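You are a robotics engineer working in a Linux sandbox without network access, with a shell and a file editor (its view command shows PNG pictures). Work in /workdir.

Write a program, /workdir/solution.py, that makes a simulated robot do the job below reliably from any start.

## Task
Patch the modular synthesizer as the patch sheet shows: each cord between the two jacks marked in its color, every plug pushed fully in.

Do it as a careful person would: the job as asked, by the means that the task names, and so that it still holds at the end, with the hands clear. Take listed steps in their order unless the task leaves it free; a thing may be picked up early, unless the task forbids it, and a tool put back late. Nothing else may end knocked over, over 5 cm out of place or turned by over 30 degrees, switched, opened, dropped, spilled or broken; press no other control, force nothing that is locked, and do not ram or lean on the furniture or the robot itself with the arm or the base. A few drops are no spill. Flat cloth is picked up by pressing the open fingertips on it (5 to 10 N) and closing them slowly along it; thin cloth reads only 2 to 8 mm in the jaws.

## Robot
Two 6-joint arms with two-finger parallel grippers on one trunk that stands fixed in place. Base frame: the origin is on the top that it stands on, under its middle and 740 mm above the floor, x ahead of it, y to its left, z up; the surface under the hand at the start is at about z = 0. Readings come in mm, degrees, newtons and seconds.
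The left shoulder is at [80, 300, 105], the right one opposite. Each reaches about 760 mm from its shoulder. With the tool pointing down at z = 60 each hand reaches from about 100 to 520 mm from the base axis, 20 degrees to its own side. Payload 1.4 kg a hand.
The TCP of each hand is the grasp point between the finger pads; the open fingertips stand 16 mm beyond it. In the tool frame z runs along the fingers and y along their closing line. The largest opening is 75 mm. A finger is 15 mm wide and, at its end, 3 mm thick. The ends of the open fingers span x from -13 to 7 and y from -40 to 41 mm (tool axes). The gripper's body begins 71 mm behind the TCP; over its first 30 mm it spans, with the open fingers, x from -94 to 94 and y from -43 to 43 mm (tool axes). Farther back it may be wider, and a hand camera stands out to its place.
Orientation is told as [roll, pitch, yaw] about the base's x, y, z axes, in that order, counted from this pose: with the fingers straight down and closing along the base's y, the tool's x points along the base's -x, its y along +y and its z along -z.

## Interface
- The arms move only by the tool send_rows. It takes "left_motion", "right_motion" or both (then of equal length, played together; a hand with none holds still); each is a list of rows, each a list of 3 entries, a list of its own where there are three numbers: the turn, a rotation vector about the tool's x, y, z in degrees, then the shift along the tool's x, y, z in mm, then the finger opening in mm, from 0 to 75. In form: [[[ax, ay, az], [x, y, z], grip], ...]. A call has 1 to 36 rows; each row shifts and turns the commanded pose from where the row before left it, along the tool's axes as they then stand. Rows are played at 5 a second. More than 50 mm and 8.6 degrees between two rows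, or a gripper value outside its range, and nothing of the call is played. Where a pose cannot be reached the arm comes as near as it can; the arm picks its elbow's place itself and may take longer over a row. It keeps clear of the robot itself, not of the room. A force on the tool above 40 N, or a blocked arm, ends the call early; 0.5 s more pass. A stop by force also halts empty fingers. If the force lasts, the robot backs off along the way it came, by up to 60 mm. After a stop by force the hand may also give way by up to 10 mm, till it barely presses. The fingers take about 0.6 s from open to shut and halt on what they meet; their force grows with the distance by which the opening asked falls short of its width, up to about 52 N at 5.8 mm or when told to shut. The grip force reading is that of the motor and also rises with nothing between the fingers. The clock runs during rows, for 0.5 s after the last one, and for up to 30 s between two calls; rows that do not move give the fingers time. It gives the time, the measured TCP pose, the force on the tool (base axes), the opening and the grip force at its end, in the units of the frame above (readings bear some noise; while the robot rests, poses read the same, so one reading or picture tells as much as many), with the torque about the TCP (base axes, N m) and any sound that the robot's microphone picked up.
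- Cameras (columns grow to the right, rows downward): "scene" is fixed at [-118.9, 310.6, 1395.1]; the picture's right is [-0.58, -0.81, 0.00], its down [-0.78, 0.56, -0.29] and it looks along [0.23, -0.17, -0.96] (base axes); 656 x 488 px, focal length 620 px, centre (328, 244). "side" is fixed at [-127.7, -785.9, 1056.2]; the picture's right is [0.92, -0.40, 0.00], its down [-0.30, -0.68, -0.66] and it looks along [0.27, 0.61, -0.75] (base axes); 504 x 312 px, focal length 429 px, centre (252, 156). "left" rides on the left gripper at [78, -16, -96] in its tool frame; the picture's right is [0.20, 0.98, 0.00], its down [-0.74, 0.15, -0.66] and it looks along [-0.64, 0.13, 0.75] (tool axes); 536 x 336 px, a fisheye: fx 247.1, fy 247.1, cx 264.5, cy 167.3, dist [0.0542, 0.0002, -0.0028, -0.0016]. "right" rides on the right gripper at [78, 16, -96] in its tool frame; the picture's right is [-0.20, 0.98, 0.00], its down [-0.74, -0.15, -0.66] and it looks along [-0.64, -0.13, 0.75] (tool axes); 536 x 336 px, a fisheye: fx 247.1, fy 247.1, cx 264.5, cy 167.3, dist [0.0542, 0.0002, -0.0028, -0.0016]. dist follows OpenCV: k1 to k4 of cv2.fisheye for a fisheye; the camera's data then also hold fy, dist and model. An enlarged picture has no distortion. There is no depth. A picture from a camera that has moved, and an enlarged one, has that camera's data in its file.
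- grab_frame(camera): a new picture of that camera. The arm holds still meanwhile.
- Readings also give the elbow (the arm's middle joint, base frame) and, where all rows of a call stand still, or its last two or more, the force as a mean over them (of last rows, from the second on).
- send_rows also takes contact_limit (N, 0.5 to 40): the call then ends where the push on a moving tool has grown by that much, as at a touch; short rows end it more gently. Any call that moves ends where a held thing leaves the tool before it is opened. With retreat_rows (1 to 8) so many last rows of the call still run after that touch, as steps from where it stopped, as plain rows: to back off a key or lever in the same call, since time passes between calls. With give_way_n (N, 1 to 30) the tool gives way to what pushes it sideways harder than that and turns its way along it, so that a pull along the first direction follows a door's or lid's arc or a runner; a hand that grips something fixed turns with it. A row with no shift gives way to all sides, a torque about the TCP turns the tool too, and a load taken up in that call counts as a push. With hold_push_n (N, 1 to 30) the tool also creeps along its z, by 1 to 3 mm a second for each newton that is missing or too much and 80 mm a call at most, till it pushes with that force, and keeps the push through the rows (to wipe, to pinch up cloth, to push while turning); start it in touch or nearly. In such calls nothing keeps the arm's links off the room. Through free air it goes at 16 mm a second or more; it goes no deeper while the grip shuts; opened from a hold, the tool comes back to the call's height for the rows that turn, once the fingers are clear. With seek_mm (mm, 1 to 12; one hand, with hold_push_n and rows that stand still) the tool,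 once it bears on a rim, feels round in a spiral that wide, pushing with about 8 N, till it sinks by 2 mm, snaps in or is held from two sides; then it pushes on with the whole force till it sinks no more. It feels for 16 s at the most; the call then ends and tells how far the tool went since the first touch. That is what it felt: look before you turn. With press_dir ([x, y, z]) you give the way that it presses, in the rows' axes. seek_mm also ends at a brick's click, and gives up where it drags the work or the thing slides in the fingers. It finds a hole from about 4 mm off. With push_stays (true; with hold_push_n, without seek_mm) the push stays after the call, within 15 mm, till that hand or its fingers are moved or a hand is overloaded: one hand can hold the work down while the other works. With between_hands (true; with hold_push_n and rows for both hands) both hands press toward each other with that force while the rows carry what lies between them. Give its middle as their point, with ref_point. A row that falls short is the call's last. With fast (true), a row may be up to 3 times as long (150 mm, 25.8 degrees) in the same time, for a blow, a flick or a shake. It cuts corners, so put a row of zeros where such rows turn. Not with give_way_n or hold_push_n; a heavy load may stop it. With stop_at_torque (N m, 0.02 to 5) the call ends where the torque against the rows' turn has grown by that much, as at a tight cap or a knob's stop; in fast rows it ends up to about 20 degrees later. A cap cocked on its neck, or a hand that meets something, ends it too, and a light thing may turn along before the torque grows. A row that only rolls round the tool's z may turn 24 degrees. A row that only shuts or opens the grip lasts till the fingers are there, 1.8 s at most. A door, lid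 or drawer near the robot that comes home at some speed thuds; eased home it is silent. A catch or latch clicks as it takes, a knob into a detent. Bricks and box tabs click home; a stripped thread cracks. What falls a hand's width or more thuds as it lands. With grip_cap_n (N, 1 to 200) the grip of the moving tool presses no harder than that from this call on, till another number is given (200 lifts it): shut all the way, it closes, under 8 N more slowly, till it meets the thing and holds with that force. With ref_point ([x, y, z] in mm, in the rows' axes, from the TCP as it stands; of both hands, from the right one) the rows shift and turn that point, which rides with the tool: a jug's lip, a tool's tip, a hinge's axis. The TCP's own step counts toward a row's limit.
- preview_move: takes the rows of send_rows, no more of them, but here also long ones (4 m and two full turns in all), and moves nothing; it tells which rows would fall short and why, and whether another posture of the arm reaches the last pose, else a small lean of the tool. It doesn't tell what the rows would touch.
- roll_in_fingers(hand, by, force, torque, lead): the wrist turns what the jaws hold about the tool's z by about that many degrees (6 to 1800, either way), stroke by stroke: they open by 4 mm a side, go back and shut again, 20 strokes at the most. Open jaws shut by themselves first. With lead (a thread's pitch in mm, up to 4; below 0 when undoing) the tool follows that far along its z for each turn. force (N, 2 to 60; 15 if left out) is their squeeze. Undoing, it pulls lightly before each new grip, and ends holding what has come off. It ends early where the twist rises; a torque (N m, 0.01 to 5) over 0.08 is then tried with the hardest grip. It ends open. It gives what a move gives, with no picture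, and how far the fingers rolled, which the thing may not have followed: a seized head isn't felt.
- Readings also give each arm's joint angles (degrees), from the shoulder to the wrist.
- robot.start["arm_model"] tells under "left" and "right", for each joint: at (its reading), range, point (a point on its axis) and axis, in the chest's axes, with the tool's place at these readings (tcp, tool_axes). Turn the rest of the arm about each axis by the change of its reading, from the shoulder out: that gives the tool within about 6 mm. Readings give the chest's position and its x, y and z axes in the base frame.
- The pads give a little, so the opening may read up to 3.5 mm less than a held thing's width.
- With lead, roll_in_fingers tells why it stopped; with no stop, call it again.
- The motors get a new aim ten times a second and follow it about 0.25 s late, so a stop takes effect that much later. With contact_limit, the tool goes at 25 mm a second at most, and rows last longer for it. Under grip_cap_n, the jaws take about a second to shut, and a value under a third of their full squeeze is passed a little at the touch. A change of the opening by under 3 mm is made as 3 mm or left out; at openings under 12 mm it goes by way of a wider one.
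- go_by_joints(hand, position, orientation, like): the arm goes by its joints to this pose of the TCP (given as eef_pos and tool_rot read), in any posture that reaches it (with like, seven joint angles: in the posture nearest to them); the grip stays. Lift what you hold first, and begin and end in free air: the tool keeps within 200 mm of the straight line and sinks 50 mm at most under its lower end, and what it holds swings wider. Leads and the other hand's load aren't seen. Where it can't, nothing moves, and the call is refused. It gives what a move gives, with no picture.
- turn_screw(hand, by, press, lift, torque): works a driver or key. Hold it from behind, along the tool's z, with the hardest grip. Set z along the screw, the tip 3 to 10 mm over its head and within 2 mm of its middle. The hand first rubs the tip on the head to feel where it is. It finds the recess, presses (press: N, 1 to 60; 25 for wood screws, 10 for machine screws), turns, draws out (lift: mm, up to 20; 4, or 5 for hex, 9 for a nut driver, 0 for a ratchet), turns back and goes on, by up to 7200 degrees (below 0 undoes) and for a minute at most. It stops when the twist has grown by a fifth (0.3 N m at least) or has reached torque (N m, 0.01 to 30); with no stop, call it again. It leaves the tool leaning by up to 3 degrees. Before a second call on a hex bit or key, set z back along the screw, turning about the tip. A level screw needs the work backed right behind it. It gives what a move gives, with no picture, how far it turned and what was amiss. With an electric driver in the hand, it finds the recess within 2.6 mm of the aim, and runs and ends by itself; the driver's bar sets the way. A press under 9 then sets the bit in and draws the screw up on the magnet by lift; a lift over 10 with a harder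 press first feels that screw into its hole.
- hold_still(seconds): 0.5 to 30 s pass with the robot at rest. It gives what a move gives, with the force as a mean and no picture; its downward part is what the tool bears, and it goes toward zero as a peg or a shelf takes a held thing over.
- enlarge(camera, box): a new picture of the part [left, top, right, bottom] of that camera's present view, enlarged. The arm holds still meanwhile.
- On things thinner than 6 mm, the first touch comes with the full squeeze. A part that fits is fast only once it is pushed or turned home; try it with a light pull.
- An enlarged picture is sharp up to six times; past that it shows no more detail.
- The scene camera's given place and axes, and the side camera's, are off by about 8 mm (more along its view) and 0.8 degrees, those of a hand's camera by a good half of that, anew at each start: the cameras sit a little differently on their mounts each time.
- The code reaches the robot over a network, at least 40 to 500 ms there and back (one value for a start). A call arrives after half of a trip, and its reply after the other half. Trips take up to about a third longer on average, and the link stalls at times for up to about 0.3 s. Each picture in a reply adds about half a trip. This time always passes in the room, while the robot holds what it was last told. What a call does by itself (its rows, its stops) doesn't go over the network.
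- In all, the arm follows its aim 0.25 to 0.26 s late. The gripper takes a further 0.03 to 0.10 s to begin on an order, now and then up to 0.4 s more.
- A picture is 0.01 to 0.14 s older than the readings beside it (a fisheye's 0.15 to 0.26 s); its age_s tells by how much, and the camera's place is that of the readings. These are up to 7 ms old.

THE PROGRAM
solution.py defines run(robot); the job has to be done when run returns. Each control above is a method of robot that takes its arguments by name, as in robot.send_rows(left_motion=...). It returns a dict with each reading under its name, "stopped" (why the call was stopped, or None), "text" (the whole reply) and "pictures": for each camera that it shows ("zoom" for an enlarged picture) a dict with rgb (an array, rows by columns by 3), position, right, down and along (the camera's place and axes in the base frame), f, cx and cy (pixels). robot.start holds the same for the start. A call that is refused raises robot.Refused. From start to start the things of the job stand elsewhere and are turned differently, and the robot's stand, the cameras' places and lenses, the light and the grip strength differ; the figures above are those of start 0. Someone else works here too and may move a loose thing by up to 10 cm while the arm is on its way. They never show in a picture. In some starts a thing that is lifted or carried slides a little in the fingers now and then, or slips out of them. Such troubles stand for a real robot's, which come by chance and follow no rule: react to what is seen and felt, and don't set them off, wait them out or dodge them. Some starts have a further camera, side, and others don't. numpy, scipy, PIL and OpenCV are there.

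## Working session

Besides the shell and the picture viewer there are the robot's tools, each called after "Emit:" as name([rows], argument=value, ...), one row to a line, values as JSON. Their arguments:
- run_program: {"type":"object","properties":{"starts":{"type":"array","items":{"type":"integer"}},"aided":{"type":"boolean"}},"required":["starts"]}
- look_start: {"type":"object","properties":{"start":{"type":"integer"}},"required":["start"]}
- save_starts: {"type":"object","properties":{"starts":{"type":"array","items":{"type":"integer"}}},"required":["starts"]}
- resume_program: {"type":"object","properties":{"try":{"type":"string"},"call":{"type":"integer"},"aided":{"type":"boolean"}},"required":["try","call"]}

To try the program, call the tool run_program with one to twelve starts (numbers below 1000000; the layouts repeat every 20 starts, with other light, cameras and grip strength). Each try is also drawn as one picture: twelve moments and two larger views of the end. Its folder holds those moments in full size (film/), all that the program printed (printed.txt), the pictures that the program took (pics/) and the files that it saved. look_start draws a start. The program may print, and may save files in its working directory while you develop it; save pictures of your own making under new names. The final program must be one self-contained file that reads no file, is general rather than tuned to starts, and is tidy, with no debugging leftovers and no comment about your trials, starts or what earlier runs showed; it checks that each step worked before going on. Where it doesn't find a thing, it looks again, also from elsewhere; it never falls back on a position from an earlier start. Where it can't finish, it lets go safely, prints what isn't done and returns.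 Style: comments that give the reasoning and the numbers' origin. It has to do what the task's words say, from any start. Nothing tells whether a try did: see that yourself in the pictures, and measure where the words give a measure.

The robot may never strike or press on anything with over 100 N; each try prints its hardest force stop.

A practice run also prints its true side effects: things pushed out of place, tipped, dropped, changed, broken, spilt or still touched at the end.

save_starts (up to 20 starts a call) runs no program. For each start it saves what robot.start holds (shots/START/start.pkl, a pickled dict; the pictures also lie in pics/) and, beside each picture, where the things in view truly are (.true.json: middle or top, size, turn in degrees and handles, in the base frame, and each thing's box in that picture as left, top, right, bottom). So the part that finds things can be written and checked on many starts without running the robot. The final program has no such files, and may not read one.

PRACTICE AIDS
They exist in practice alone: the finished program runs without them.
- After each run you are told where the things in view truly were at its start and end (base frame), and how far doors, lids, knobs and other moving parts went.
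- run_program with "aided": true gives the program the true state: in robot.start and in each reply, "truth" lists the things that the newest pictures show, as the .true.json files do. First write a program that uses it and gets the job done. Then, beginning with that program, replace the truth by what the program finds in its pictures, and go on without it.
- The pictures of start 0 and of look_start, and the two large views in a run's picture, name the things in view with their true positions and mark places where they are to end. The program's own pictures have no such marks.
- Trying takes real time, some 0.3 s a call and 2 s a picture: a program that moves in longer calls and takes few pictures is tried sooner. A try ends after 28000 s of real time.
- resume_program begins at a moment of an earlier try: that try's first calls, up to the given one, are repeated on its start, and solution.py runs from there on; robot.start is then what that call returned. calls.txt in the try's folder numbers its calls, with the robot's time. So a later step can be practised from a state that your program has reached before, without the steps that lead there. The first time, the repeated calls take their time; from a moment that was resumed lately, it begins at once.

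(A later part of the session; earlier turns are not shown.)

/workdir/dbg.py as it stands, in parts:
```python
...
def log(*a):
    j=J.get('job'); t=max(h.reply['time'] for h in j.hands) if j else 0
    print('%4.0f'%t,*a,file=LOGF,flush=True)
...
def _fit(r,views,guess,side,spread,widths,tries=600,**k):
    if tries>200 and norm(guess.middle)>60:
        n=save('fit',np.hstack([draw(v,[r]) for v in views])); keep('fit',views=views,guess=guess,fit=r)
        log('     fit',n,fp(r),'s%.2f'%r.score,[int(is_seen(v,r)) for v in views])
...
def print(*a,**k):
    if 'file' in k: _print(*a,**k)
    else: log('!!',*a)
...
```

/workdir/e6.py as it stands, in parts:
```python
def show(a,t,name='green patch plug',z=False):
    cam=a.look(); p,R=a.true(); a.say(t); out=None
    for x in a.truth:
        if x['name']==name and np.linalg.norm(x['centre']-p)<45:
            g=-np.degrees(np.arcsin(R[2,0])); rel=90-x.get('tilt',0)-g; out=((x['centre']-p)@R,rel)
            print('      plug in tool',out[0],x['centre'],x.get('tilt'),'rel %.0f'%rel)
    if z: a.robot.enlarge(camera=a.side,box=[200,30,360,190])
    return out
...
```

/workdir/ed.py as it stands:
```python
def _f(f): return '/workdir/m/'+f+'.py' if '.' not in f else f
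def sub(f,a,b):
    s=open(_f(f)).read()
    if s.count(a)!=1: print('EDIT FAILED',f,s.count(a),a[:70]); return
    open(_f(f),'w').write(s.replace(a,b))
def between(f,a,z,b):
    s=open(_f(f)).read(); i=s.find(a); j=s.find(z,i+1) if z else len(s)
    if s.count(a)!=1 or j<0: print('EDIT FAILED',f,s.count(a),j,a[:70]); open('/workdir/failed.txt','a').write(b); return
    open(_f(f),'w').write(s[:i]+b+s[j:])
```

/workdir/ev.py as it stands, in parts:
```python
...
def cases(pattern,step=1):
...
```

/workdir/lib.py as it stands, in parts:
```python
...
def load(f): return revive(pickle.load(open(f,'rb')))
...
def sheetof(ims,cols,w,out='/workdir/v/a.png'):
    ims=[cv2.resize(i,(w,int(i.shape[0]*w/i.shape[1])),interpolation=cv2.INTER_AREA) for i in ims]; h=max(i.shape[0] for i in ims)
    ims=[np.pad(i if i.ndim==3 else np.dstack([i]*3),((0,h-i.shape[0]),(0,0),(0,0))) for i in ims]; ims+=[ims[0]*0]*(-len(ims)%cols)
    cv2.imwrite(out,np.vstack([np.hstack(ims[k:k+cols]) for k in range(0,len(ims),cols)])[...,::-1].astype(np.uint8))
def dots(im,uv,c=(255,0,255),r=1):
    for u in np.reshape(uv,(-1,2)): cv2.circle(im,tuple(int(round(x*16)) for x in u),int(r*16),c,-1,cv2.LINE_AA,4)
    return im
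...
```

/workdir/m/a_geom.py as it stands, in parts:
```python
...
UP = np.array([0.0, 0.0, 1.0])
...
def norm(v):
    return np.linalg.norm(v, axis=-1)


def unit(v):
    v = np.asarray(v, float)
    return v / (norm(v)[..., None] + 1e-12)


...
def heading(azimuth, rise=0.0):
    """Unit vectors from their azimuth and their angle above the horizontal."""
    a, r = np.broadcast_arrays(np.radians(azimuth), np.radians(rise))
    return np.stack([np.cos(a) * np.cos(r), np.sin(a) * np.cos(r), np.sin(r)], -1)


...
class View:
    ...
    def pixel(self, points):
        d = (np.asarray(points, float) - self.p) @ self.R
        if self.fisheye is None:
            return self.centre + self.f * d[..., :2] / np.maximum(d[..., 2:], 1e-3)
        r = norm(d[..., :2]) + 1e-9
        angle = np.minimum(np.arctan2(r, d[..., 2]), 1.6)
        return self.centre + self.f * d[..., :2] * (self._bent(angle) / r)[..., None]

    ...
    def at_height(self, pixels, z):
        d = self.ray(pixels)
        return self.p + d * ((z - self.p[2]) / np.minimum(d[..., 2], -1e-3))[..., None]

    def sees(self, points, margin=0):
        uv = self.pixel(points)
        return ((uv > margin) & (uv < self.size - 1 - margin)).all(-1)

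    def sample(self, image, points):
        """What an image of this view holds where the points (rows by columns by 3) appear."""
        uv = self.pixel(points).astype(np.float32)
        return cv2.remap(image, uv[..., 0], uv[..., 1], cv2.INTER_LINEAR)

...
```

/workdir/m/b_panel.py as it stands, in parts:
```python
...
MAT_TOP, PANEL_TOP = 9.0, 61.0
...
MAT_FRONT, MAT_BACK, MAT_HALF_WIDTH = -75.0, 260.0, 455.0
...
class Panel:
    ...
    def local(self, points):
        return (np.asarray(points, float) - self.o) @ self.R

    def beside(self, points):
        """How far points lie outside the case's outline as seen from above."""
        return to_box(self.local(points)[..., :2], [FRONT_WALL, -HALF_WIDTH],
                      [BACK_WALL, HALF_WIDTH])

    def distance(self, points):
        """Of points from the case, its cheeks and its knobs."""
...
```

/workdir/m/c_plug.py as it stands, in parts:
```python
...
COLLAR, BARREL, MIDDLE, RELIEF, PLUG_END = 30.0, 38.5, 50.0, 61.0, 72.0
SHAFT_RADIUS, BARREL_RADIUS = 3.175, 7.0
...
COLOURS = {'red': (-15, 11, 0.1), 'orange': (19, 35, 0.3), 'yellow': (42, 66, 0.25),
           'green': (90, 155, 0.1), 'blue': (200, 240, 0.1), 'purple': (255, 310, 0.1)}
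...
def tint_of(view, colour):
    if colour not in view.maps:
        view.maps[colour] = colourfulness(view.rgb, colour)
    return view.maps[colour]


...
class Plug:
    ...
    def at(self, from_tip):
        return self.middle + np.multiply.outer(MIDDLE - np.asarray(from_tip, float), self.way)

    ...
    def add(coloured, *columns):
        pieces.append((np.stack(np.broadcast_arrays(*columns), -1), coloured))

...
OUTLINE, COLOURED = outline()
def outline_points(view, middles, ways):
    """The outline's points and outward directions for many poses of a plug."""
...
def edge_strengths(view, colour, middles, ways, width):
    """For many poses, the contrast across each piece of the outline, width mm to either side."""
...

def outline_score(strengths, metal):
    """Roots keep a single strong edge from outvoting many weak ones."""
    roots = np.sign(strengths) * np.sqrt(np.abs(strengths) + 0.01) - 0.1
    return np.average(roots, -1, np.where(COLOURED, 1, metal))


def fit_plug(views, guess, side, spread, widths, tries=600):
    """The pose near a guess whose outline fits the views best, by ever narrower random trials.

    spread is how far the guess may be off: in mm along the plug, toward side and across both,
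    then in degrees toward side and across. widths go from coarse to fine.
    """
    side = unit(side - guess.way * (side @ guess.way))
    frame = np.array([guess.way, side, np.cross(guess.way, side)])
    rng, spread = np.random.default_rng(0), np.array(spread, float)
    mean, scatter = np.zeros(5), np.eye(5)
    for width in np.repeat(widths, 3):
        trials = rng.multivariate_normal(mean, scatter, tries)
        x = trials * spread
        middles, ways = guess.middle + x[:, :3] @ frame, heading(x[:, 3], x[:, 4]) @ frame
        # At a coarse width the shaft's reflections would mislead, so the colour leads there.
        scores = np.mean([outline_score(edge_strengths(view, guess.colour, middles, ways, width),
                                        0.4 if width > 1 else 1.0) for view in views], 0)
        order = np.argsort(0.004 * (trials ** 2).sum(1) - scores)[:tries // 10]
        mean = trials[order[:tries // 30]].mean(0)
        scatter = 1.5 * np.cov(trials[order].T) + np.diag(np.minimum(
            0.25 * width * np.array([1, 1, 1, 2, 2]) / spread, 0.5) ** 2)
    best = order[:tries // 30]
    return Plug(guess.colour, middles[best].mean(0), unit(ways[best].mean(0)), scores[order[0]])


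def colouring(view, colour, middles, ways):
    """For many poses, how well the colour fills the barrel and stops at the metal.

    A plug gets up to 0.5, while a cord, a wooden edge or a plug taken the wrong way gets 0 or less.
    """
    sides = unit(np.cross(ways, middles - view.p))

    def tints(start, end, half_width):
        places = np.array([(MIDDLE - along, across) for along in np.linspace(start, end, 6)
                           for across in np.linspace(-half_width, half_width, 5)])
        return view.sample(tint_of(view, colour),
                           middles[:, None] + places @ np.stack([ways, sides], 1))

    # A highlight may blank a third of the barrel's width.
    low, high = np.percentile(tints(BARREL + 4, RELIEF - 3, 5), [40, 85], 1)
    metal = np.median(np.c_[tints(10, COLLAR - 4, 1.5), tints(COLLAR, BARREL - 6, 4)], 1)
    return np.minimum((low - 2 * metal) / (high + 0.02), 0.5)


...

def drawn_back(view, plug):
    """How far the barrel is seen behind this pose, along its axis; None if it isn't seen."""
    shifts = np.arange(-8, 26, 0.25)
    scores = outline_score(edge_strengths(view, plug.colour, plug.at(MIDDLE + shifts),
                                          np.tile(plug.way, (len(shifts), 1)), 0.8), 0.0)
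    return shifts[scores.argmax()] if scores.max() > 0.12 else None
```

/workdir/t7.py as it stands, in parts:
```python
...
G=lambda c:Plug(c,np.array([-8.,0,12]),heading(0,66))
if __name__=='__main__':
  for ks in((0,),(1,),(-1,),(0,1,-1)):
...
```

View /workdir/v/a.png

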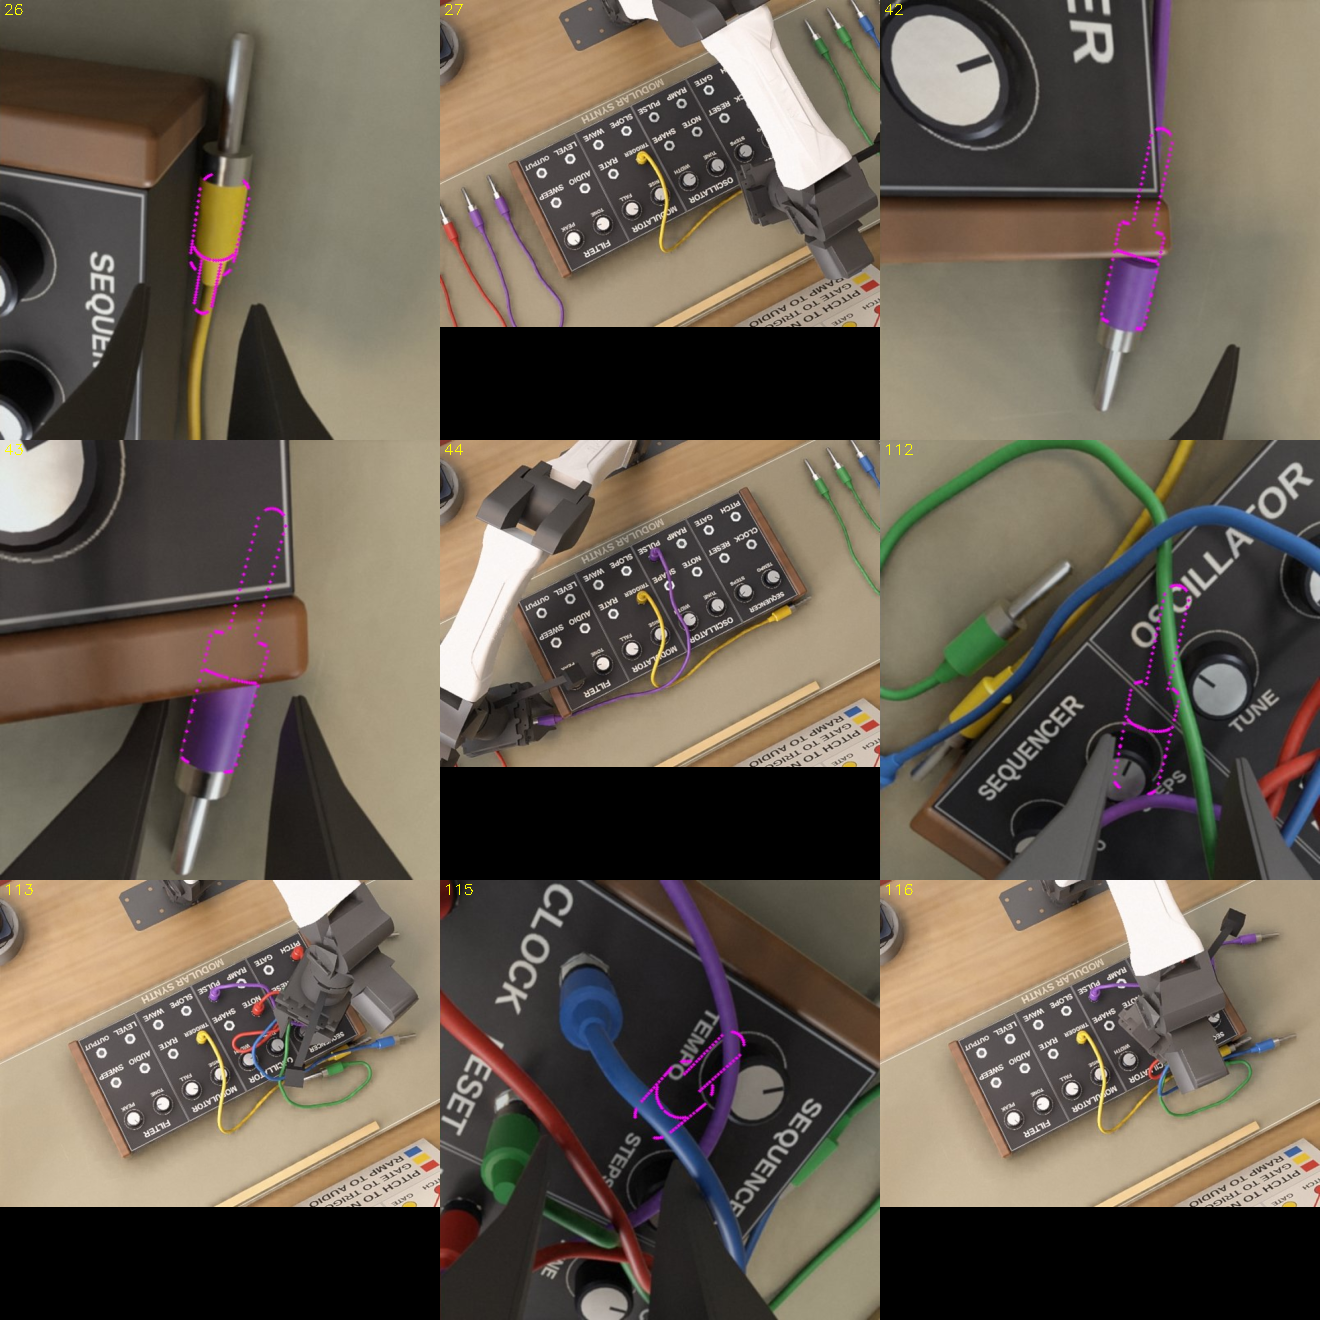

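```bash
cd /workdir; for t in survey search fit held back; do echo $t $(ls runs/*/k*_$t.pkl | wc -l); done; ls -d runs/0[12]* | tr '\n' ' '; python3 - <<'E'
from lib import *
d=load(sorted(glob.glob('runs/020_start155/k*_survey.pkl'))[3])
print(d.keys()); print(d['truth'][0][:3]); v=d['views'][0]; print(v.size,v.f,v.p)
E
```

```text
survey 322
search 79
fit 493
held 444
back 281
runs/010_start0 runs/011_start0 runs/012_start1 runs/013_start110 runs/013_start133 runs/013_start155 runs/013_start177 runs/013_start22 runs/013_start45 runs/013_start66 runs/013_start88 runs/014_start0 runs/015_start0 runs/016_start0 runs/016_start155 runs/016_start22 runs/016_start88 runs/017_start22 runs/018_start0 runs/019_start200 runs/019_start202 runs/019_start205 runs/019_start208 runs/019_start211 runs/019_start213 runs/019_start215 runs/019_start217 runs/020_start0 runs/020_start11 runs/020_start155 runs/020_start22 runs/020_start3 runs/020_start45 runs/020_start66 runs/020_start88 runs/021_start11 runs/021_start155 runs/021_start22 runs/021_start45 runs/021_start66 dict_keys(['views', 'panel', 'truth', 'standing', 'loose'])
[{'name': 'red patch cord', 'centre': [373.0, -97.0, 12.0], 'corners': [[442.0, -76.0, 11.0], [279.0, -77.0, 16.0], [279.0, -117.0, 16.0], [442.0, -126.0, 11.0]], 'top_z': 16.0}, {'name': 'red patch plug', 'centre': [245.0, -77.0, 16.0], 'size': [14.0, 14.0, 72.0], 'yaw': -90.0, 'tilt': 90, 'foot_top_z': [9.0, 23.0]}, {'name': 'red patch plug', 'centre': [245.0, -117.0, 16.0], 'size': [14.0, 14.0, 72.0], 'yaw': -90.0, 'tilt': 90, 'foot_top_z': [9.0, 23.0]}]
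[656 488] 1264.3 [ 445.8   82.4 1126.1]
```

```bash
cd /workdir; cat > mk.py <<'E'
# data set of distinct plug scenes: (file, view index, colour, truths in my world)
from ev import *
out=[];seen=set()
for f,d,T in cases('0[12]*_start*',1):
    for c in COLOURS:
        if c=='purple': continue
        tr=[(q,t) for k,q,t in T if k==c and not(t.get('tilt',0)<20 and 55<q[2]<95)]
        st=[j for j,p in d['standing'].items() if p.colour==c]
        key=(f.split('/')[-2],c,str(sorted(tuple((q/8).round()) for q,t in tr)),str(st))
        if key in seen or len(tr)+len(st)!=2 or not tr: continue
        seen.add(key); out.append((f,c,[(q,t.get('tilt',0),t.get('yaw',0)) for q,t in tr]))
pickle.dump(out,open('cases.pkl','wb')); print(len(out),sum(len(o[2]) for o in out),len({o[0] for o in out}))
from collections import Counter
print(Counter(o[0].split('/')[-2] for o in out))
E
time python3 mk.py
```

```text
362 622 177
Counter({'021_start45': 35, '019_start200': 34, '021_start22': 32, '021_start66': 30, '021_start11': 29, '019_start208': 24, '020_start22': 24, '021_start155': 24, '019_start217': 19, '020_start11': 19, '020_start66': 18, '020_start155': 14, '020_start3': 12, '019_start202': 8, '019_start205': 7, '019_start211': 7, '020_start45': 6, '019_start213': 5, '019_start215': 5, '020_start0': 5, '020_start88': 5})
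real	0m5.227s
user	0m4.876s
sys	0m0.354s
```

```bash
cd /workdir; cat > det.py <<'E'
from lib import *
def spots_of(view,colour,mode):
    per_mm = view.f / norm(view.at_height(view.size / 2, MAT_TOP) - view.p)
    D=lambda r:cv2.getStructuringElement(cv2.MORPH_ELLIPSE, (int(r * per_mm+.5) * 2 + 1,) * 2)
    t=tint_of(view,colour)
    if mode==0: s=cv2.morphologyEx(t, cv2.MORPH_OPEN, D(2.6))
    if mode==1: s=cv2.morphologyEx(cv2.morphologyEx(t,cv2.MORPH_CLOSE,D(2)), cv2.MORPH_OPEN, D(3))
    if mode==2: s=t
    if mode==3: s=cv2.morphologyEx(cv2.morphologyEx(t,cv2.MORPH_CLOSE,D(1)), cv2.MORPH_OPEN, D(3))
    s=cv2.GaussianBlur(s,(0,0),4*per_mm); s=s-cv2.GaussianBlur(s,(0,0),12*per_mm)
    pk=np.argwhere((s==cv2.dilate(s,D(3),iterations=3))&(s>0.01))
    pk=sorted(pk,key=lambda p:-s[tuple(p)])
    return [(p[::-1],s[tuple(p)]) for p in pk]
if __name__=='__main__':
    C=pickle.load(open('cases.pkl','rb')); last=None; R={m:[] for m in range(4)}; bad=[]
    for f,c,tr in C:
        if '021' in f and hash(f)%2: continue
        if f!=last: d=load(f); last=f
        for m in range(4):
            P=[[(p,s) for p,s in spots_of(v,c,m) if d['panel'].local(v.at_height(p,16))[0]<290] for v in d['views']]
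            for q,tilt,yaw in tr:
                best=99
                for v,pk in zip(d['views'],P):
                    if not v.sees(q,30): continue
                    u=v.pixel(q)
                    for k,(p,s) in enumerate(pk):
                        if norm(p-u)<25*v.f/norm(q-v.p): best=min(best,k); break
                R[m].append(best)
                if m==1 and best>3:
                    v=max(d['views'],key=lambda v:-norm(v.pixel(q)-v.size/2)); u=v.pixel(q).astype(int)
                    im=np.dstack([v.rgb,np.clip(tint_of(v,c)*500,0,255).astype(np.uint8)]); im=np.pad(im,((200,200),(200,200),(0,0)))[u[1]+150:u[1]+250,u[0]+150:u[0]+250]
                    im=cv2.resize(np.vstack([im[...,:3],im[...,[3,3,3]]]),(160,320),interpolation=cv2.INTER_CUBIC); cv2.putText(im,'%s%s %d z%d'%(f.split('start')[1][:-11],c[0],best,q[2]),(2,12),0,.4,(0,255,255),1); bad.append(im)
    for m in R: r=np.array(R[m]); print(m,len(r),[(r>k).sum() for k in(1,3,6,12,25)])
    sheetof(bad[:24],8,160)
E
time python3 det.py
```

```text
0 489 [np.int64(49), np.int64(10), np.int64(10), np.int64(10), np.int64(10)]
1 489 [np.int64(47), np.int64(13), np.int64(11), np.int64(11), np.int64(11)]
2 489 [np.int64(34), np.int64(7), np.int64(5), np.int64(5), np.int64(5)]
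3 489 [np.int64(56), np.int64(16), np.int64(16), np.int64(16), np.int64(16)]
real	0m59.765s
user	0m59.790s
sys	0m0.756s
```

View /workdir/v/a.png

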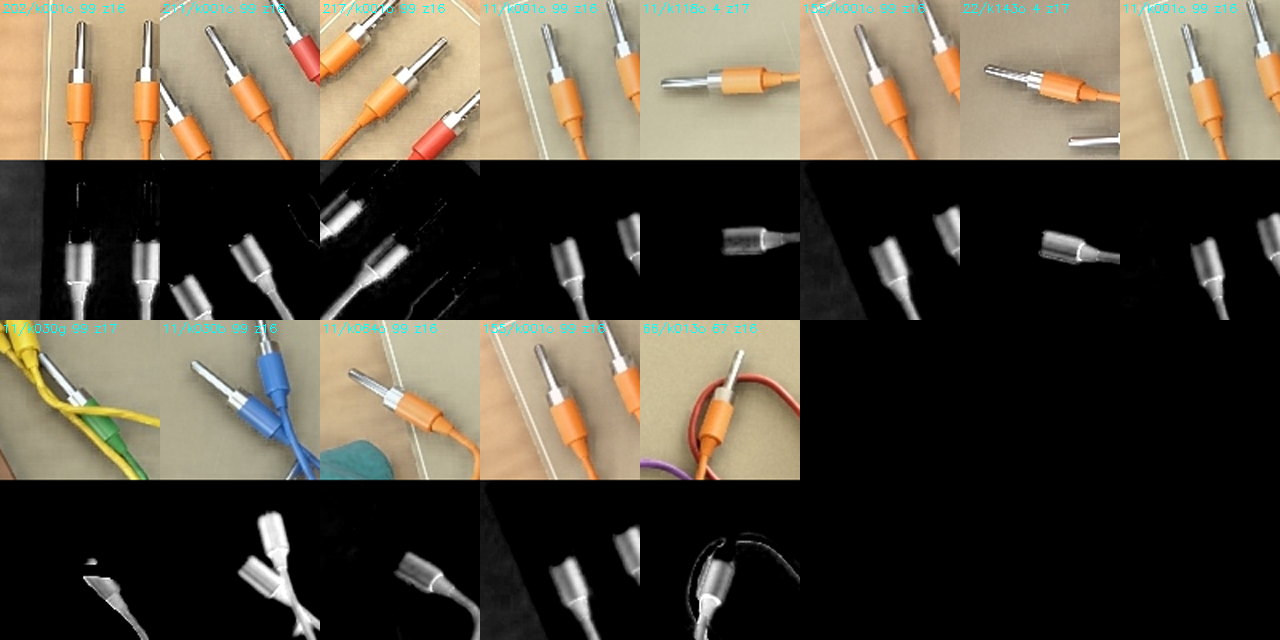

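```bash
cd /workdir; cat > det2.py <<'E'
from det import *
def feats(view,pl,panel):
    c=pl.colour; side=unit(np.cross(pl.way,pl.middle-view.p))
    def reg(im,a,b,xs,n=6):
        P=np.array([pl.at(t)+x*side for t in np.linspace(a,b,n) for x in xs]); return view.sample(im,P[None])[0]
    T=tint_of(view,c)
    if 'sat' not in view.maps:
        f=view.rgb.astype(np.float32); view.maps['sat']=(f.max(2)-f.min(2))/(f.max(2)+12)
    B=reg(T,42,58,np.linspace(-5,5,5)); lv=np.percentile(B,80)
    t=lambda v:np.clip(v/(0.5*lv+0.02),0,1)
    fl=[t(reg(T,42,58,[s*10,s*12])).mean() for s in(-1,1)]
    fr=[t(reg(T,65,71,[s*7.5,s*9])).mean() for s in(-1,1)]
    e=edge_strengths(view,c,pl.middle[None],pl.way[None],1.0)[0]; r=np.sign(e)*np.sqrt(np.abs(e)+.01)-.1
    en=np.where(COLOURED,e/(lv+.05),0)
    r=r.reshape(2,-1); en=en.reshape(2,-1)
    d=panel.distance(pl.at(np.array([2,15,30,45,60.])))
    return dict(score=pl.score,fill=t(B).mean(),fill10=np.percentile(t(B),20),lv=np.sqrt(lv),flmin=min(fl),flmax=max(fl),frm=np.mean(fr),relief=t(reg(T,64,70,[-1.5,0,1.5])).mean(),
        cord=t(reg(T,76,82,np.linspace(-5,5,7),3).reshape(3,7).max(1)).mean(),
        collar=t(reg(T,30,34,[-4,0,4],3)).mean(),shaft=t(reg(T,6,26,[-1.5,1.5])).mean(),
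        satm=np.median(np.r_[reg(view.maps['sat'],6,26,[-1.5,1.5]),reg(view.maps['sat'],31,35,[-4,0,4],3)]),
        eshaft=r[:,:3].mean(),eshaftmin=r[:,:3].mean(1).min(),ecollar=r[:,3].mean(),ebar=r[:,4:6].mean(),ebarmin=r[:,4:6].mean(1).min(),nbar=np.clip(en[:,4:6],-.5,.5).mean(1).min(),etip=r[:,6].mean(),efront=r[:,7:9].mean(),ecf=r[:,9].mean(),erear=r[:,10].mean(),
        pen=min(d.min(),2)/10,top=float(pl.middle[2]>45))
def cands(view,colour,panel,n=6):
    along, across, azimuth = np.mgrid[-4:7:4, -3:4:3, 0:360:10].reshape(3, -1)
    ways=heading(azimuth); shifts = along[:, None] * ways + across[:, None] * heading(azimuth + 90); out=[]
    pk=[(p,s) for p,s in spots_of(view,colour,2) if panel.local(view.at_height(p,16))[0]<290][:n]
    for p,s in pk:
        on_top,on_mat=(view.at_height(p,z+7) for z in(PANEL_TOP,MAT_TOP)); inside=-panel.beside(on_top)
        for spot in [on_top]*int(inside>-2)+[on_mat]*int(inside<8):
            m=spot+shifts; sc=outline_score(edge_strengths(view,colour,m,ways,2.5),0.7)+0.1*colouring(view,colour,m,ways).clip(-1)
            b=sc.argmax(); b2=np.where(ways@ways[b]<-.7,sc,-9).argmax()
            for k in(b,b2):
                if sc[k]>0.08: out.append(fit_plug([view],Plug(colour,m[k],ways[k]),np.cross(UP,ways[k]),[3,2,1,10,10],(2,1),120))
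    return out
if __name__=='__main__':
    part=int(sys.argv[1]); C=pickle.load(open('cases.pkl','rb')); last=None; out=[]
    for i,(f,c,tr) in enumerate(C):
        if (i//10)%2!=part or('021' in f and i%3): continue
        if f!=last: d=load(f); last=f
        st=[p for p in d['standing'].values() if p.colour==c]
        for k,v in enumerate(d['views']):
            for p in cands(v,c,d['panel']):
                if not v.sees(p.at([5,72])).all() or any(norm(v.pixel(p.middle)-v.pixel(o.middle))<20*v.f/norm(p.middle-v.p) for o in st): continue
                e=[norm((p.at(36)-q)[:2]) for q,_,_ in tr]
                out.append(dict(i=i,view=k,m=p.middle,w=p.way,err=min(e),which=int(np.argmin(e)),F=feats(v,p,d['panel'])))
            v.maps.clear()
    pickle.dump(out,open('cand%d.pkl'%part,'wb')); print(len(out))
E
export OMP_NUM_THREADS=1; (time python3 det2.py 0) > o0.txt 2>&1 & python3 det2.py 1; wait; cat o0.txt
```

```text
4435
4620

real	3m17.622s
user	3m10.965s
sys	0m5.596s
```

```bash
cd /workdir; cat > det3.py <<'E'
from lib import *
from scipy.optimize import minimize
C=pickle.load(open('cases.pkl','rb')); D=pickle.load(open('cand0.pkl','rb'))+pickle.load(open('cand1.pkl','rb'))
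names=list(D[0]['F']); X=np.array([[d['F'][n] for n in names] for d in D],float); err=np.array([d['err'] for d in D])
y=err<11; use=y|(err>19); print(y.sum(),(err>19).sum(),(~use).sum())
def fit(cols):
    A=np.c_[X[:,cols],np.ones(len(X))]; sd=np.r_[X[:,cols].std(0),1]
    def f(w):
        z=A[use]@(w/sd); p=1/(1+np.exp(-z.clip(-40,40))); t=y[use]; L=np.where(t,p,1-p)*0.99+0.005
        g=np.where(t,1,-1)*0.99*p*(1-p)/L
        return -np.log(L).sum()+0.3*(w[:-1]**2).sum(), -(A[use].T@g)/sd+0.6*np.r_[w[:-1],0]
    r=minimize(f,np.zeros(len(sd)),jac=True); return r.fun,r.x/sd,A@(r.x/sd)
def report(z,thr):
    miss=[];fp=[];n=0
    by={}
    for d,s in zip(D,z): by.setdefault(d['i'],[]).append((s,d))
    for i,l in by.items():
        kept=[]
        for s,d in sorted(l,key=lambda a:-a[0]):
            if s>thr and all(norm(d['m']-k['m'])>12 for _,k in kept): kept.append((s,d))
        kept=kept[:len(C[i][2])]; n+=len(C[i][2])
        for w in range(len(C[i][2])):
            if not any(d['err']<16 and d['which']==w for s,d in kept): miss.append((i,w,max([s for s,d in l if d['err']<16 and d['which']==w],default=-99)))
        fp+=[(s,d) for s,d in kept if d['err']>=16]
    return n,miss,fp
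if __name__=='__main__':
    sel=[]
    for _ in range(10):
        k=min((k for k in range(len(names)) if k not in sel),key=lambda k:fit(sel+[k])[0]); sel.append(k); L,w,z=fit(sel)
        n,m,f=report(z,0); n,m2,f2=report(z,-3); print(names[k],'%.0f'%L,n,len(m),len(f),len(m2),len(f2),w)
    n,m,f=report(X[:,0],.22); print('score only',len(m),len(f))
E
time python3 det3.py
```

```text
1018 7972 65
relief 1072 419 82 76 80 77 [ 21.9 -20.9]
score 328 419 19 2 13 8 [ 11.5  73.6 -27.9]
top 282 419 15 2 12 5 [ 10.9  69.2  -5.6 -25.6]
shaft 242 419 13 4 8 6 [  6.6  64.7  -5.6 -10.2 -19.7]
pen 222 419 14 3 8 6 [  6.   61.9  -5.7 -10.9   3.5 -18.8]
frm 210 419 13 1 8 5 [  6.8  57.5  -6.1 -10.9   3.4  -5.4 -17.5]
satm 202 419 12 1 8 4 [  6.5  55.2  -6.4  -8.    3.6  -5.4  -8.  -15.1]
ebarmin 193 419 11 0 7 2 [  6.   39.2  -5.1 -10.    3.2  -5.6 -11.5   9.6 -12. ]
cord 185 419 12 1 7 2 [  3.5  35.   -5.  -10.7   3.2  -4.6  -6.6  11.8   3.3 -13.2]
efront 182 419 11 0 7 2 [  2.9  26.7  -4.6 -10.3   2.8  -5.2  -6.7  12.6   3.9   6.3 -12.8]
score only 25 24
real	0m5.293s
user	0m5.366s
sys	0m0.080s
```

```bash
cd /workdir; cat > det4.py <<'E'
from det3 import *
sel=[names.index(n) for n in sys.argv[1].split(',')]; L,w,z=fit(sel); print('%.0f'%L,w)
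for t in(2,0,-2,-4): n,m,f=report(z,t); print(t,len(m),len(f))
n,m,f=report(z,-1); ims=[]
def crop(i,q,ps,txt):
    d=load(C[i][0]); v=max(d['views'],key=lambda v:-norm(v.pixel(q)-v.size/2)); im=v.rgb.copy()
    for p in ps: dots(im,v.pixel(p.at([0,30,72])),r=1)
    u=v.pixel(q).astype(int); im=np.pad(im,((200,200),(200,200),(0,0)))[u[1]+145:u[1]+255,u[0]+145:u[0]+255]
    im=cv2.resize(im,(200,200),interpolation=cv2.INTER_CUBIC); cv2.putText(im,txt,(2,12),0,.4,(0,255,255),1); return im
for i,k,s in m: q=C[i][2][k][0]; ims.append(crop(i,q,[],'M %s %s %.1f z%d t%d'%(C[i][0].split('start')[1][:-11],C[i][1][0],s,q[2],C[i][2][k][1])))
for s,d in f: p=Plug('',d['m'],d['w']); ims.append(crop(d['i'],p.at(36),[p],'F %s %.1f'%(C[d['i']][1],s)))
sheetof(ims[:28],7,185)
E
python3 det4.py relief,score,shaft,pen,frm,satm,ebarmin,cord,fill
```

```text
1018 7972 65
202 [  2.8  33.3 -10.2   4.1  -5.4  -6.9  11.1   3.7   6.1 -18.3]
2 20 0
0 13 0
-2 11 2
-4 10 5
```

View /workdir/v/a.png

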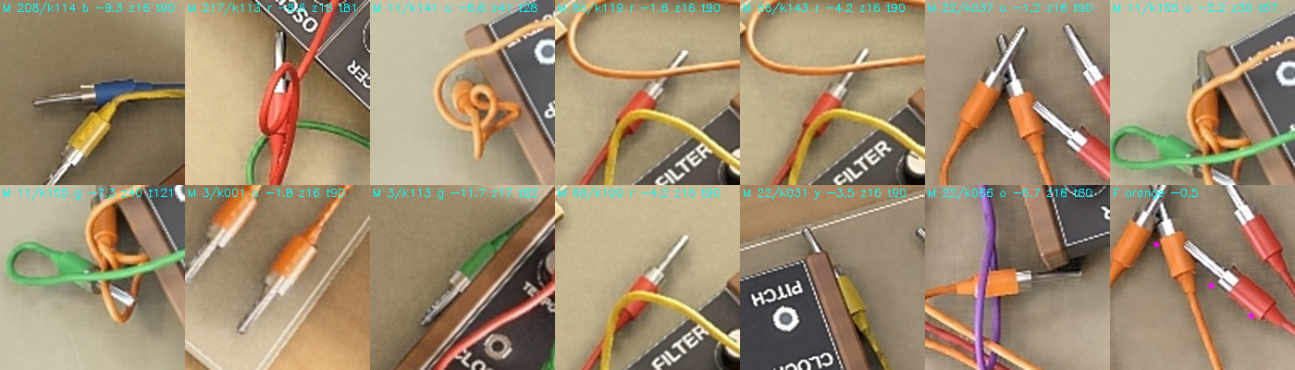

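```bash
cd /workdir; cat > det5.py <<'E'
from det import *
def others(view,colour):
    if ('o',colour) not in view.maps:
        view.maps['o',colour]=np.clip((np.max([tint_of(view,c) for c in COLOURS if c!=colour],0)-0.15)/0.1,0,1)
    return view.maps['o',colour]
def hidden(panel,view,P):
    "whether the case hides points"
    z=np.maximum(PANEL_TOP+2-P[...,2],0)/np.maximum(view.p[2]-P[...,2],1)
    return (panel.beside(P+(view.p-P)*z[...,None])<0)&(z>0)
def feats(view,pl,panel):
    c=pl.colour; side=unit(np.cross(pl.way,pl.middle-view.p)); O=others(view,c); T=tint_of(view,c)
    if 'sat' not in view.maps:
        f=view.rgb.astype(np.float32); view.maps['sat']=(f.max(2)-f.min(2))/(f.max(2)+12)
    def pts(a,b,xs,n=6): return np.array([pl.at(t)+x*side for t in np.linspace(a,b,n) for x in xs])[None]
    B=pts(42,58,np.linspace(-5,5,5)); lv=np.percentile(view.sample(T,B),85)
    def reg(P,neutral=.5):
        t=np.clip(view.sample(T,P)/(0.5*lv+0.02),0,1); w=(1-view.sample(O,P))*~hidden(panel,view,P)*view.sees(P)
        return t.mean(),((t*w).sum()+neutral*.1*w.size*(1-w.mean()))/(w.sum()+.1*w.size*(1-w.mean())),w.mean()
    F={}
    for n,P in dict(bar=B,rel=pts(64,72,[-1.5,0,1.5]),rel2=pts(66,78,[-1.5,0,1.5]),shaft=pts(6,26,[-1.5,1.5]),met=pts(10,34,[-2,2]),frm=pts(65,71,[-8,8]),fl=pts(42,58,[-11,11])).items():
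        F[n],F[n+'V'],F[n+'W']=reg(P)
    e=edge_strengths(view,c,pl.middle[None],pl.way[None],1.0)[0]; r=np.sign(e)*np.sqrt(np.abs(e)+.01)-.1
    P=outline_points(view,pl.middle[None],pl.way[None])[0]
    w=((1-view.sample(O,P))*~hidden(panel,view,P))[0].reshape(-1,5).mean(1)
    F['score']=r.mean(); F['scoreV']=(r*w).sum()/(w.sum()+0.3*(1-w).sum()); F['W']=w.mean()
    for n,m in(('C',COLOURED),('M',~COLOURED)): F['s'+n]=r[m].mean(); F['sV'+n]=(r*w)[m].sum()/(w[m].sum()+0.3*(1-w)[m].sum())
    F['smin']=np.sqrt(max(F['sVC'],0)*max(F['sVM'],0)); F['q25']=np.percentile(r,25); F['med']=np.median(r)
    S=pts(8,35,[-2,2]); F['satm']=np.median(view.sample(view.maps['sat'],S))
    F['pen']=min(panel.distance(pl.at(np.array([2,15,30,45,60.]))).min(),2)/10; F['top']=float(pl.middle[2]>45); F['lv']=np.sqrt(lv)
    return F
if __name__=='__main__':
    C=pickle.load(open('cases.pkl','rb')); part=sys.argv[1]; D=pickle.load(open('cand%s.pkl'%part,'rb')); last=None
    for x in D:
        f,c,_=C[x['i']]
        if f!=last: d=load(f); last=f
        x['F']=feats(d['views'][x['view']],Plug(c,x['m'],x['w']),d['panel'])
    pickle.dump(D,open('cand%s.pkl'%part,'wb'))
E
cp cand0.pkl cand0_a.pkl; cp cand1.pkl cand1_a.pkl; export OMP_NUM_THREADS=1; python3 det5.py 0 & python3 det5.py 1; wait; python3 det3.py
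```

```text
1018 7972 65
relV 915 419 78 70 76 75 [ 19.6 -18.2]
smin 273 419 16 0 7 1 [ 10.5  61.3 -22.5]
shaftV 239 419 11 0 7 5 [  7.6  58.2 -10.2 -18.4]
top 208 419 10 0 7 4 [  6.4  51.4 -10.1  -5.2 -15. ]
frm 196 419 9 1 5 2 [  7.3  49.8 -10.4  -5.7  -5.5 -14.5]
barV 185 419 10 0 5 1 [  6.5  38.3 -11.3  -3.9  -6.4   9.2 -19.5]
satm 177 419 8 0 6 3 [  5.3  33.5  -7.9  -4.4  -6.2  10.7 -10.5 -16.8]
sVC 173 419 9 0 6 3 [  5.2  25.2  -8.5  -4.6  -6.2   9.5 -11.2   9.3 -15.8]
flV 171 419 8 0 6 2 [  4.8  23.5  -8.8  -4.7  -5.1  10.2 -11.5   8.6  -2.8 -15.3]
rel2V 169 419 9 0 6 3 [  1.6  21.5  -8.7  -4.6  -4.4  10.5 -11.6  10.4  -2.8   3.3 -15.4]
score only 122 122
```

```bash
cd /workdir; cat > e1.py <<'E'
from ed import *
between('c_plug','def colouring(view','def drawn_back','''# Patches of a plug (from, to, offsets to the side) and what its colour counts there: the barrel,
# the strain relief, beside the relief, the shaft. These weights and those in likeness come from
# a logistic fit to labelled pictures.
PATCHES = [(42, 58, (-5, -2.5, 0, 2.5, 5), 9), (64, 72, (-1.5, 0, 1.5), 7), (65, 71, (-8, 8), -6),
           (6, 26, (-1.5, 1.5), -11)]


def in_sight(view, colour, points):
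    """For each point, 1 if it is in the picture and no cord of another colour covers it."""
    if (colour, 'others') not in view.maps:
        others = np.max([tint_of(view, other) for other in COLOURS if other != colour], 0)
        view.maps[colour, 'others'] = np.clip((0.25 - others) / 0.1, 0, 1)
    return view.sample(view.maps[colour, 'others'], points)


def colouring(view, colour, middles, ways):
    """For many poses, how well the colour keeps to the barrel and the cord: 16 at best."""
    axes = np.stack([ways, unit(np.cross(ways, middles - view.p))], 1)
    total, level = 0, None
    for start, end, offsets, weight in PATCHES:
        points = middles[:, None] + np.array(list(itertools.product(
            MIDDLE - np.linspace(start, end, 6), offsets))) @ axes
        tints = view.sample(tint_of(view, colour), points)
        if level is None:  # a highlight halves the barrel's own saturation
            level = 0.5 * np.percentile(tints, 85, 1)[:, None] + 0.02
        free = in_sight(view, colour, points)
        # What is covered counts a little, as if it were half coloured.
        total += weight * np.average(free * np.minimum(tints / level, 1) + (1 - free) / 2, 1,
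                                     0.1 + 0.9 * free)
    return total


def likeness(view, plug):
    """The log odds that a plug is truly there: both its barrel and its metal have to show."""
    pose = plug.middle[None], plug.way[None]
    strengths = edge_strengths(view, plug.colour, *pose, 1.0)[0]
    free = in_sight(view, plug.colour, outline_points(view, *pose)[0]).reshape(-1, 5).mean(1)
    parts = [max((softened(strengths) * free)[part].sum() / (0.3 + 0.7 * free)[part].sum(), 0)
             for part in (COLOURED, ~COLOURED)]
    return 45 * np.sqrt(np.prod(parts)) + colouring(view, plug.colour, *pose)[0] - 21


def lying_plugs(view, colour, panel):
    """What may be plugs of a colour on the mat or the panel, with their likeness as the score."""
    per_mm = view.f / norm(view.at_height(view.size / 2, MAT_TOP) - view.p)
    # A barrel is a spot of colour that is wider than the cord and narrower than the table.
    spots = cv2.GaussianBlur(tint_of(view, colour), (0, 0), 4 * per_mm)
    spots -= cv2.GaussianBlur(spots, (0, 0), 12 * per_mm)
    highest = cv2.dilate(spots, np.ones((int(14 * per_mm) | 1,) * 2))
    peaks = sorted(np.argwhere((spots == highest) & (spots > 0.01)), key=lambda p: -spots[tuple(p)])
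    along, across, azimuth = np.mgrid[-4:7:4, -3:4:3, 0:360:10].reshape(3, -1)
    ways, guesses = heading(azimuth), []
    shifts = along[:, None] * ways + across[:, None] * heading(azimuth + 90)
    for row, column in peaks[:16]:
        on_top, on_mat = (view.at_height([column, row], z + BARREL_RADIUS)
                          for z in (PANEL_TOP, MAT_TOP))
        if panel.local(on_mat)[0] > MAT_BACK + 30:  # the sheet has coloured spots too
            continue
        # Near the case's edge a spot may be on top of it or down beside it.
        inside = -panel.beside(on_top)
        for spot in [on_top] * int(inside > -2) + [on_mat] * int(inside < 8):
            middles = spot + shifts
            scores = 45 * outline_score(edge_strengths(view, colour, middles, ways, 2.5), 0.7) \\
                + 0.5 * colouring(view, colour, middles, ways)
            turned = ways @ ways[scores.argmax()] < -0.7  # the other way round is tried as well
            guesses += [Plug(colour, middles[k], ways[k], scores[k])
                        for k in (scores.argmax(), np.where(turned, scores, -np.inf).argmax())]
    found = []
    for guess in sorted(guesses, key=lambda plug: -plug.score)[:5]:
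        if guess.score > 8:
            plug = fit_plug([view], guess, np.cross(UP, guess.way), [3, 2, 1, 10, 10], (2, 1), 150)
            sunk = max(-panel.distance(plug.at([2, 15, 30, 45, 60])).min(), 0)  # into the case
            plug.score = likeness(view, plug) - 0.4 * sunk
            found += [plug] * int(view.sees(plug.at([15, 68])).all())
    return found


''')
between('c_plug','def outline_score','def fit_plug','''def softened(strengths):
    """Roots keep a single strong edge from outvoting many weak ones."""
    return np.sign(strengths) * np.sqrt(np.abs(strengths) + 0.01) - 0.1


def outline_score(strengths, metal):
    return np.average(softened(strengths), -1, np.where(COLOURED, 1, metal))


''')
E
cp -r m old/m_021; python3 e1.py; cat > det6.py <<'E'
from lib import *
part=int(sys.argv[1]); C=pickle.load(open('cases.pkl','rb')); last=None; out=[]; t0=time.time(); n=0
for i,(f,c,tr) in enumerate(C):
    if (i//10)%2!=part or('021' in f and i%3): continue
    if f!=last: d=load(f); last=f
    st=[p for p in d['standing'].values() if p.colour==c]
    for k,v in enumerate(d['views']):
        n+=1
        for p in lying_plugs(v,c,d['panel']):
            if any(norm(v.pixel(p.middle)-v.pixel(o.middle))<20*v.f/norm(p.middle-v.p) for o in st): continue
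            e=[norm((p.at(36)-q)[:2]) for q,_,_ in tr]
            out.append(dict(i=i,view=k,m=p.middle,w=p.way,err=min(e),which=int(np.argmin(e)),F=dict(z=p.score,top=float(p.middle[2]>45))))
pickle.dump(out,open('cand%d.pkl'%part,'wb')); print(len(out),(time.time()-t0)/n)
E
cp cand0.pkl cand0_b.pkl; cp cand1.pkl cand1_b.pkl; export OMP_NUM_THREADS=1; python3 det6.py 0 & python3 det6.py 1; wait; python3 det4.py z; python3 - <<'E'
from det3 import *
for t in(4,2,0,-2,-4,-6,-9): n,m,f=report(X[:,0],t); print(t,n,len(m),len(f))
print(np.percentile(X[y,0],[1,5,25,50]),np.sort(X[err>19,0])[-20:])
E
```

```text
1712 0.29548792200764334
1750 0.28969693273529973
1054 2387 21
122 [ 0.9 -1. ]
2 20 0
0 10 0
-2 6 1
-4 4 4
1054 2387 21
4 419 27 0
2 419 13 0
0 419 8 0
-2 419 5 4
-4 419 4 4
-6 419 4 4
-9 419 4 4
[-0.3  3.7  6.5  7.8] [0.1 0.1 0.2 0.2 0.3 0.3 0.3 0.4 0.5 0.5 1.2 1.2 1.2 1.3 2.1 2.2 2.2 2.5 2.9 3.6]
```

View /workdir/v/a.png

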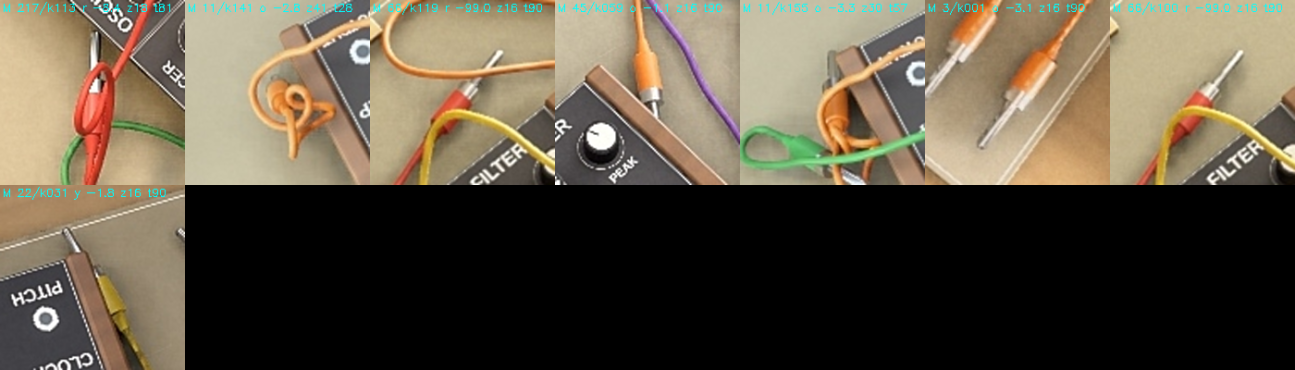

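```bash
cd /workdir; cat > det7.py <<'E'
from lib import *
Z=[];ims=[]
for run in sorted(glob.glob('runs/0[12]*')):
    sv=sorted(glob.glob(run+'/k*_survey.pkl'))
    if not sv or run<'runs/019': continue
    pan=load(sv[0])['panel']
    for f in sorted(glob.glob(run+'/k*_fit.pkl')):
        d=load(f); p=d['fit']
        if norm(p.middle)<60: continue
        z=[likeness(v,p) for v in d['views']]; Z.append((len(z),max(z),p.score))
        if max(z)<2:
            al=[(q,v) for v in d['views'] for q in lying_plugs(v,p.colour,pan)]
            q,v=max(al,key=lambda a:a[0].score,default=(None,d['views'][0])); im=v.rgb.copy()
            dots(im,v.pixel(p.at([0,15,30,72])),r=3)
            if q and q.score>-6: dots(im,v.pixel(outline_points(v,q.middle[None],q.way[None])[0]),c=(0,255,255),r=1.3)
            cv2.putText(im,'%s%s%d %.0f>%.0f'%(f.split('start')[1][:-8],p.colour[0],len(z),max(z),q.score if q else -99),(2,24),0,.8,(255,255,0),2); ims.append(im)
Z=np.array(Z)
for k in(1,2): print(k,(Z[:,0]==k).sum(),np.percentile(Z[Z[:,0]==k,1],[1,5,10,25,50,90]))
print(len(ims)); sheetof(ims[:48],8,190)
E
time python3 det7.py
```

```text
1 226 [-14.5   4.2   6.4   9.2  10.4  12.9]
2 267 [-21.  -10.3  -5.7   7.6   9.9  12.9]
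47
real	1m1.037s
user	1m1.380s
sys	0m1.574s
```

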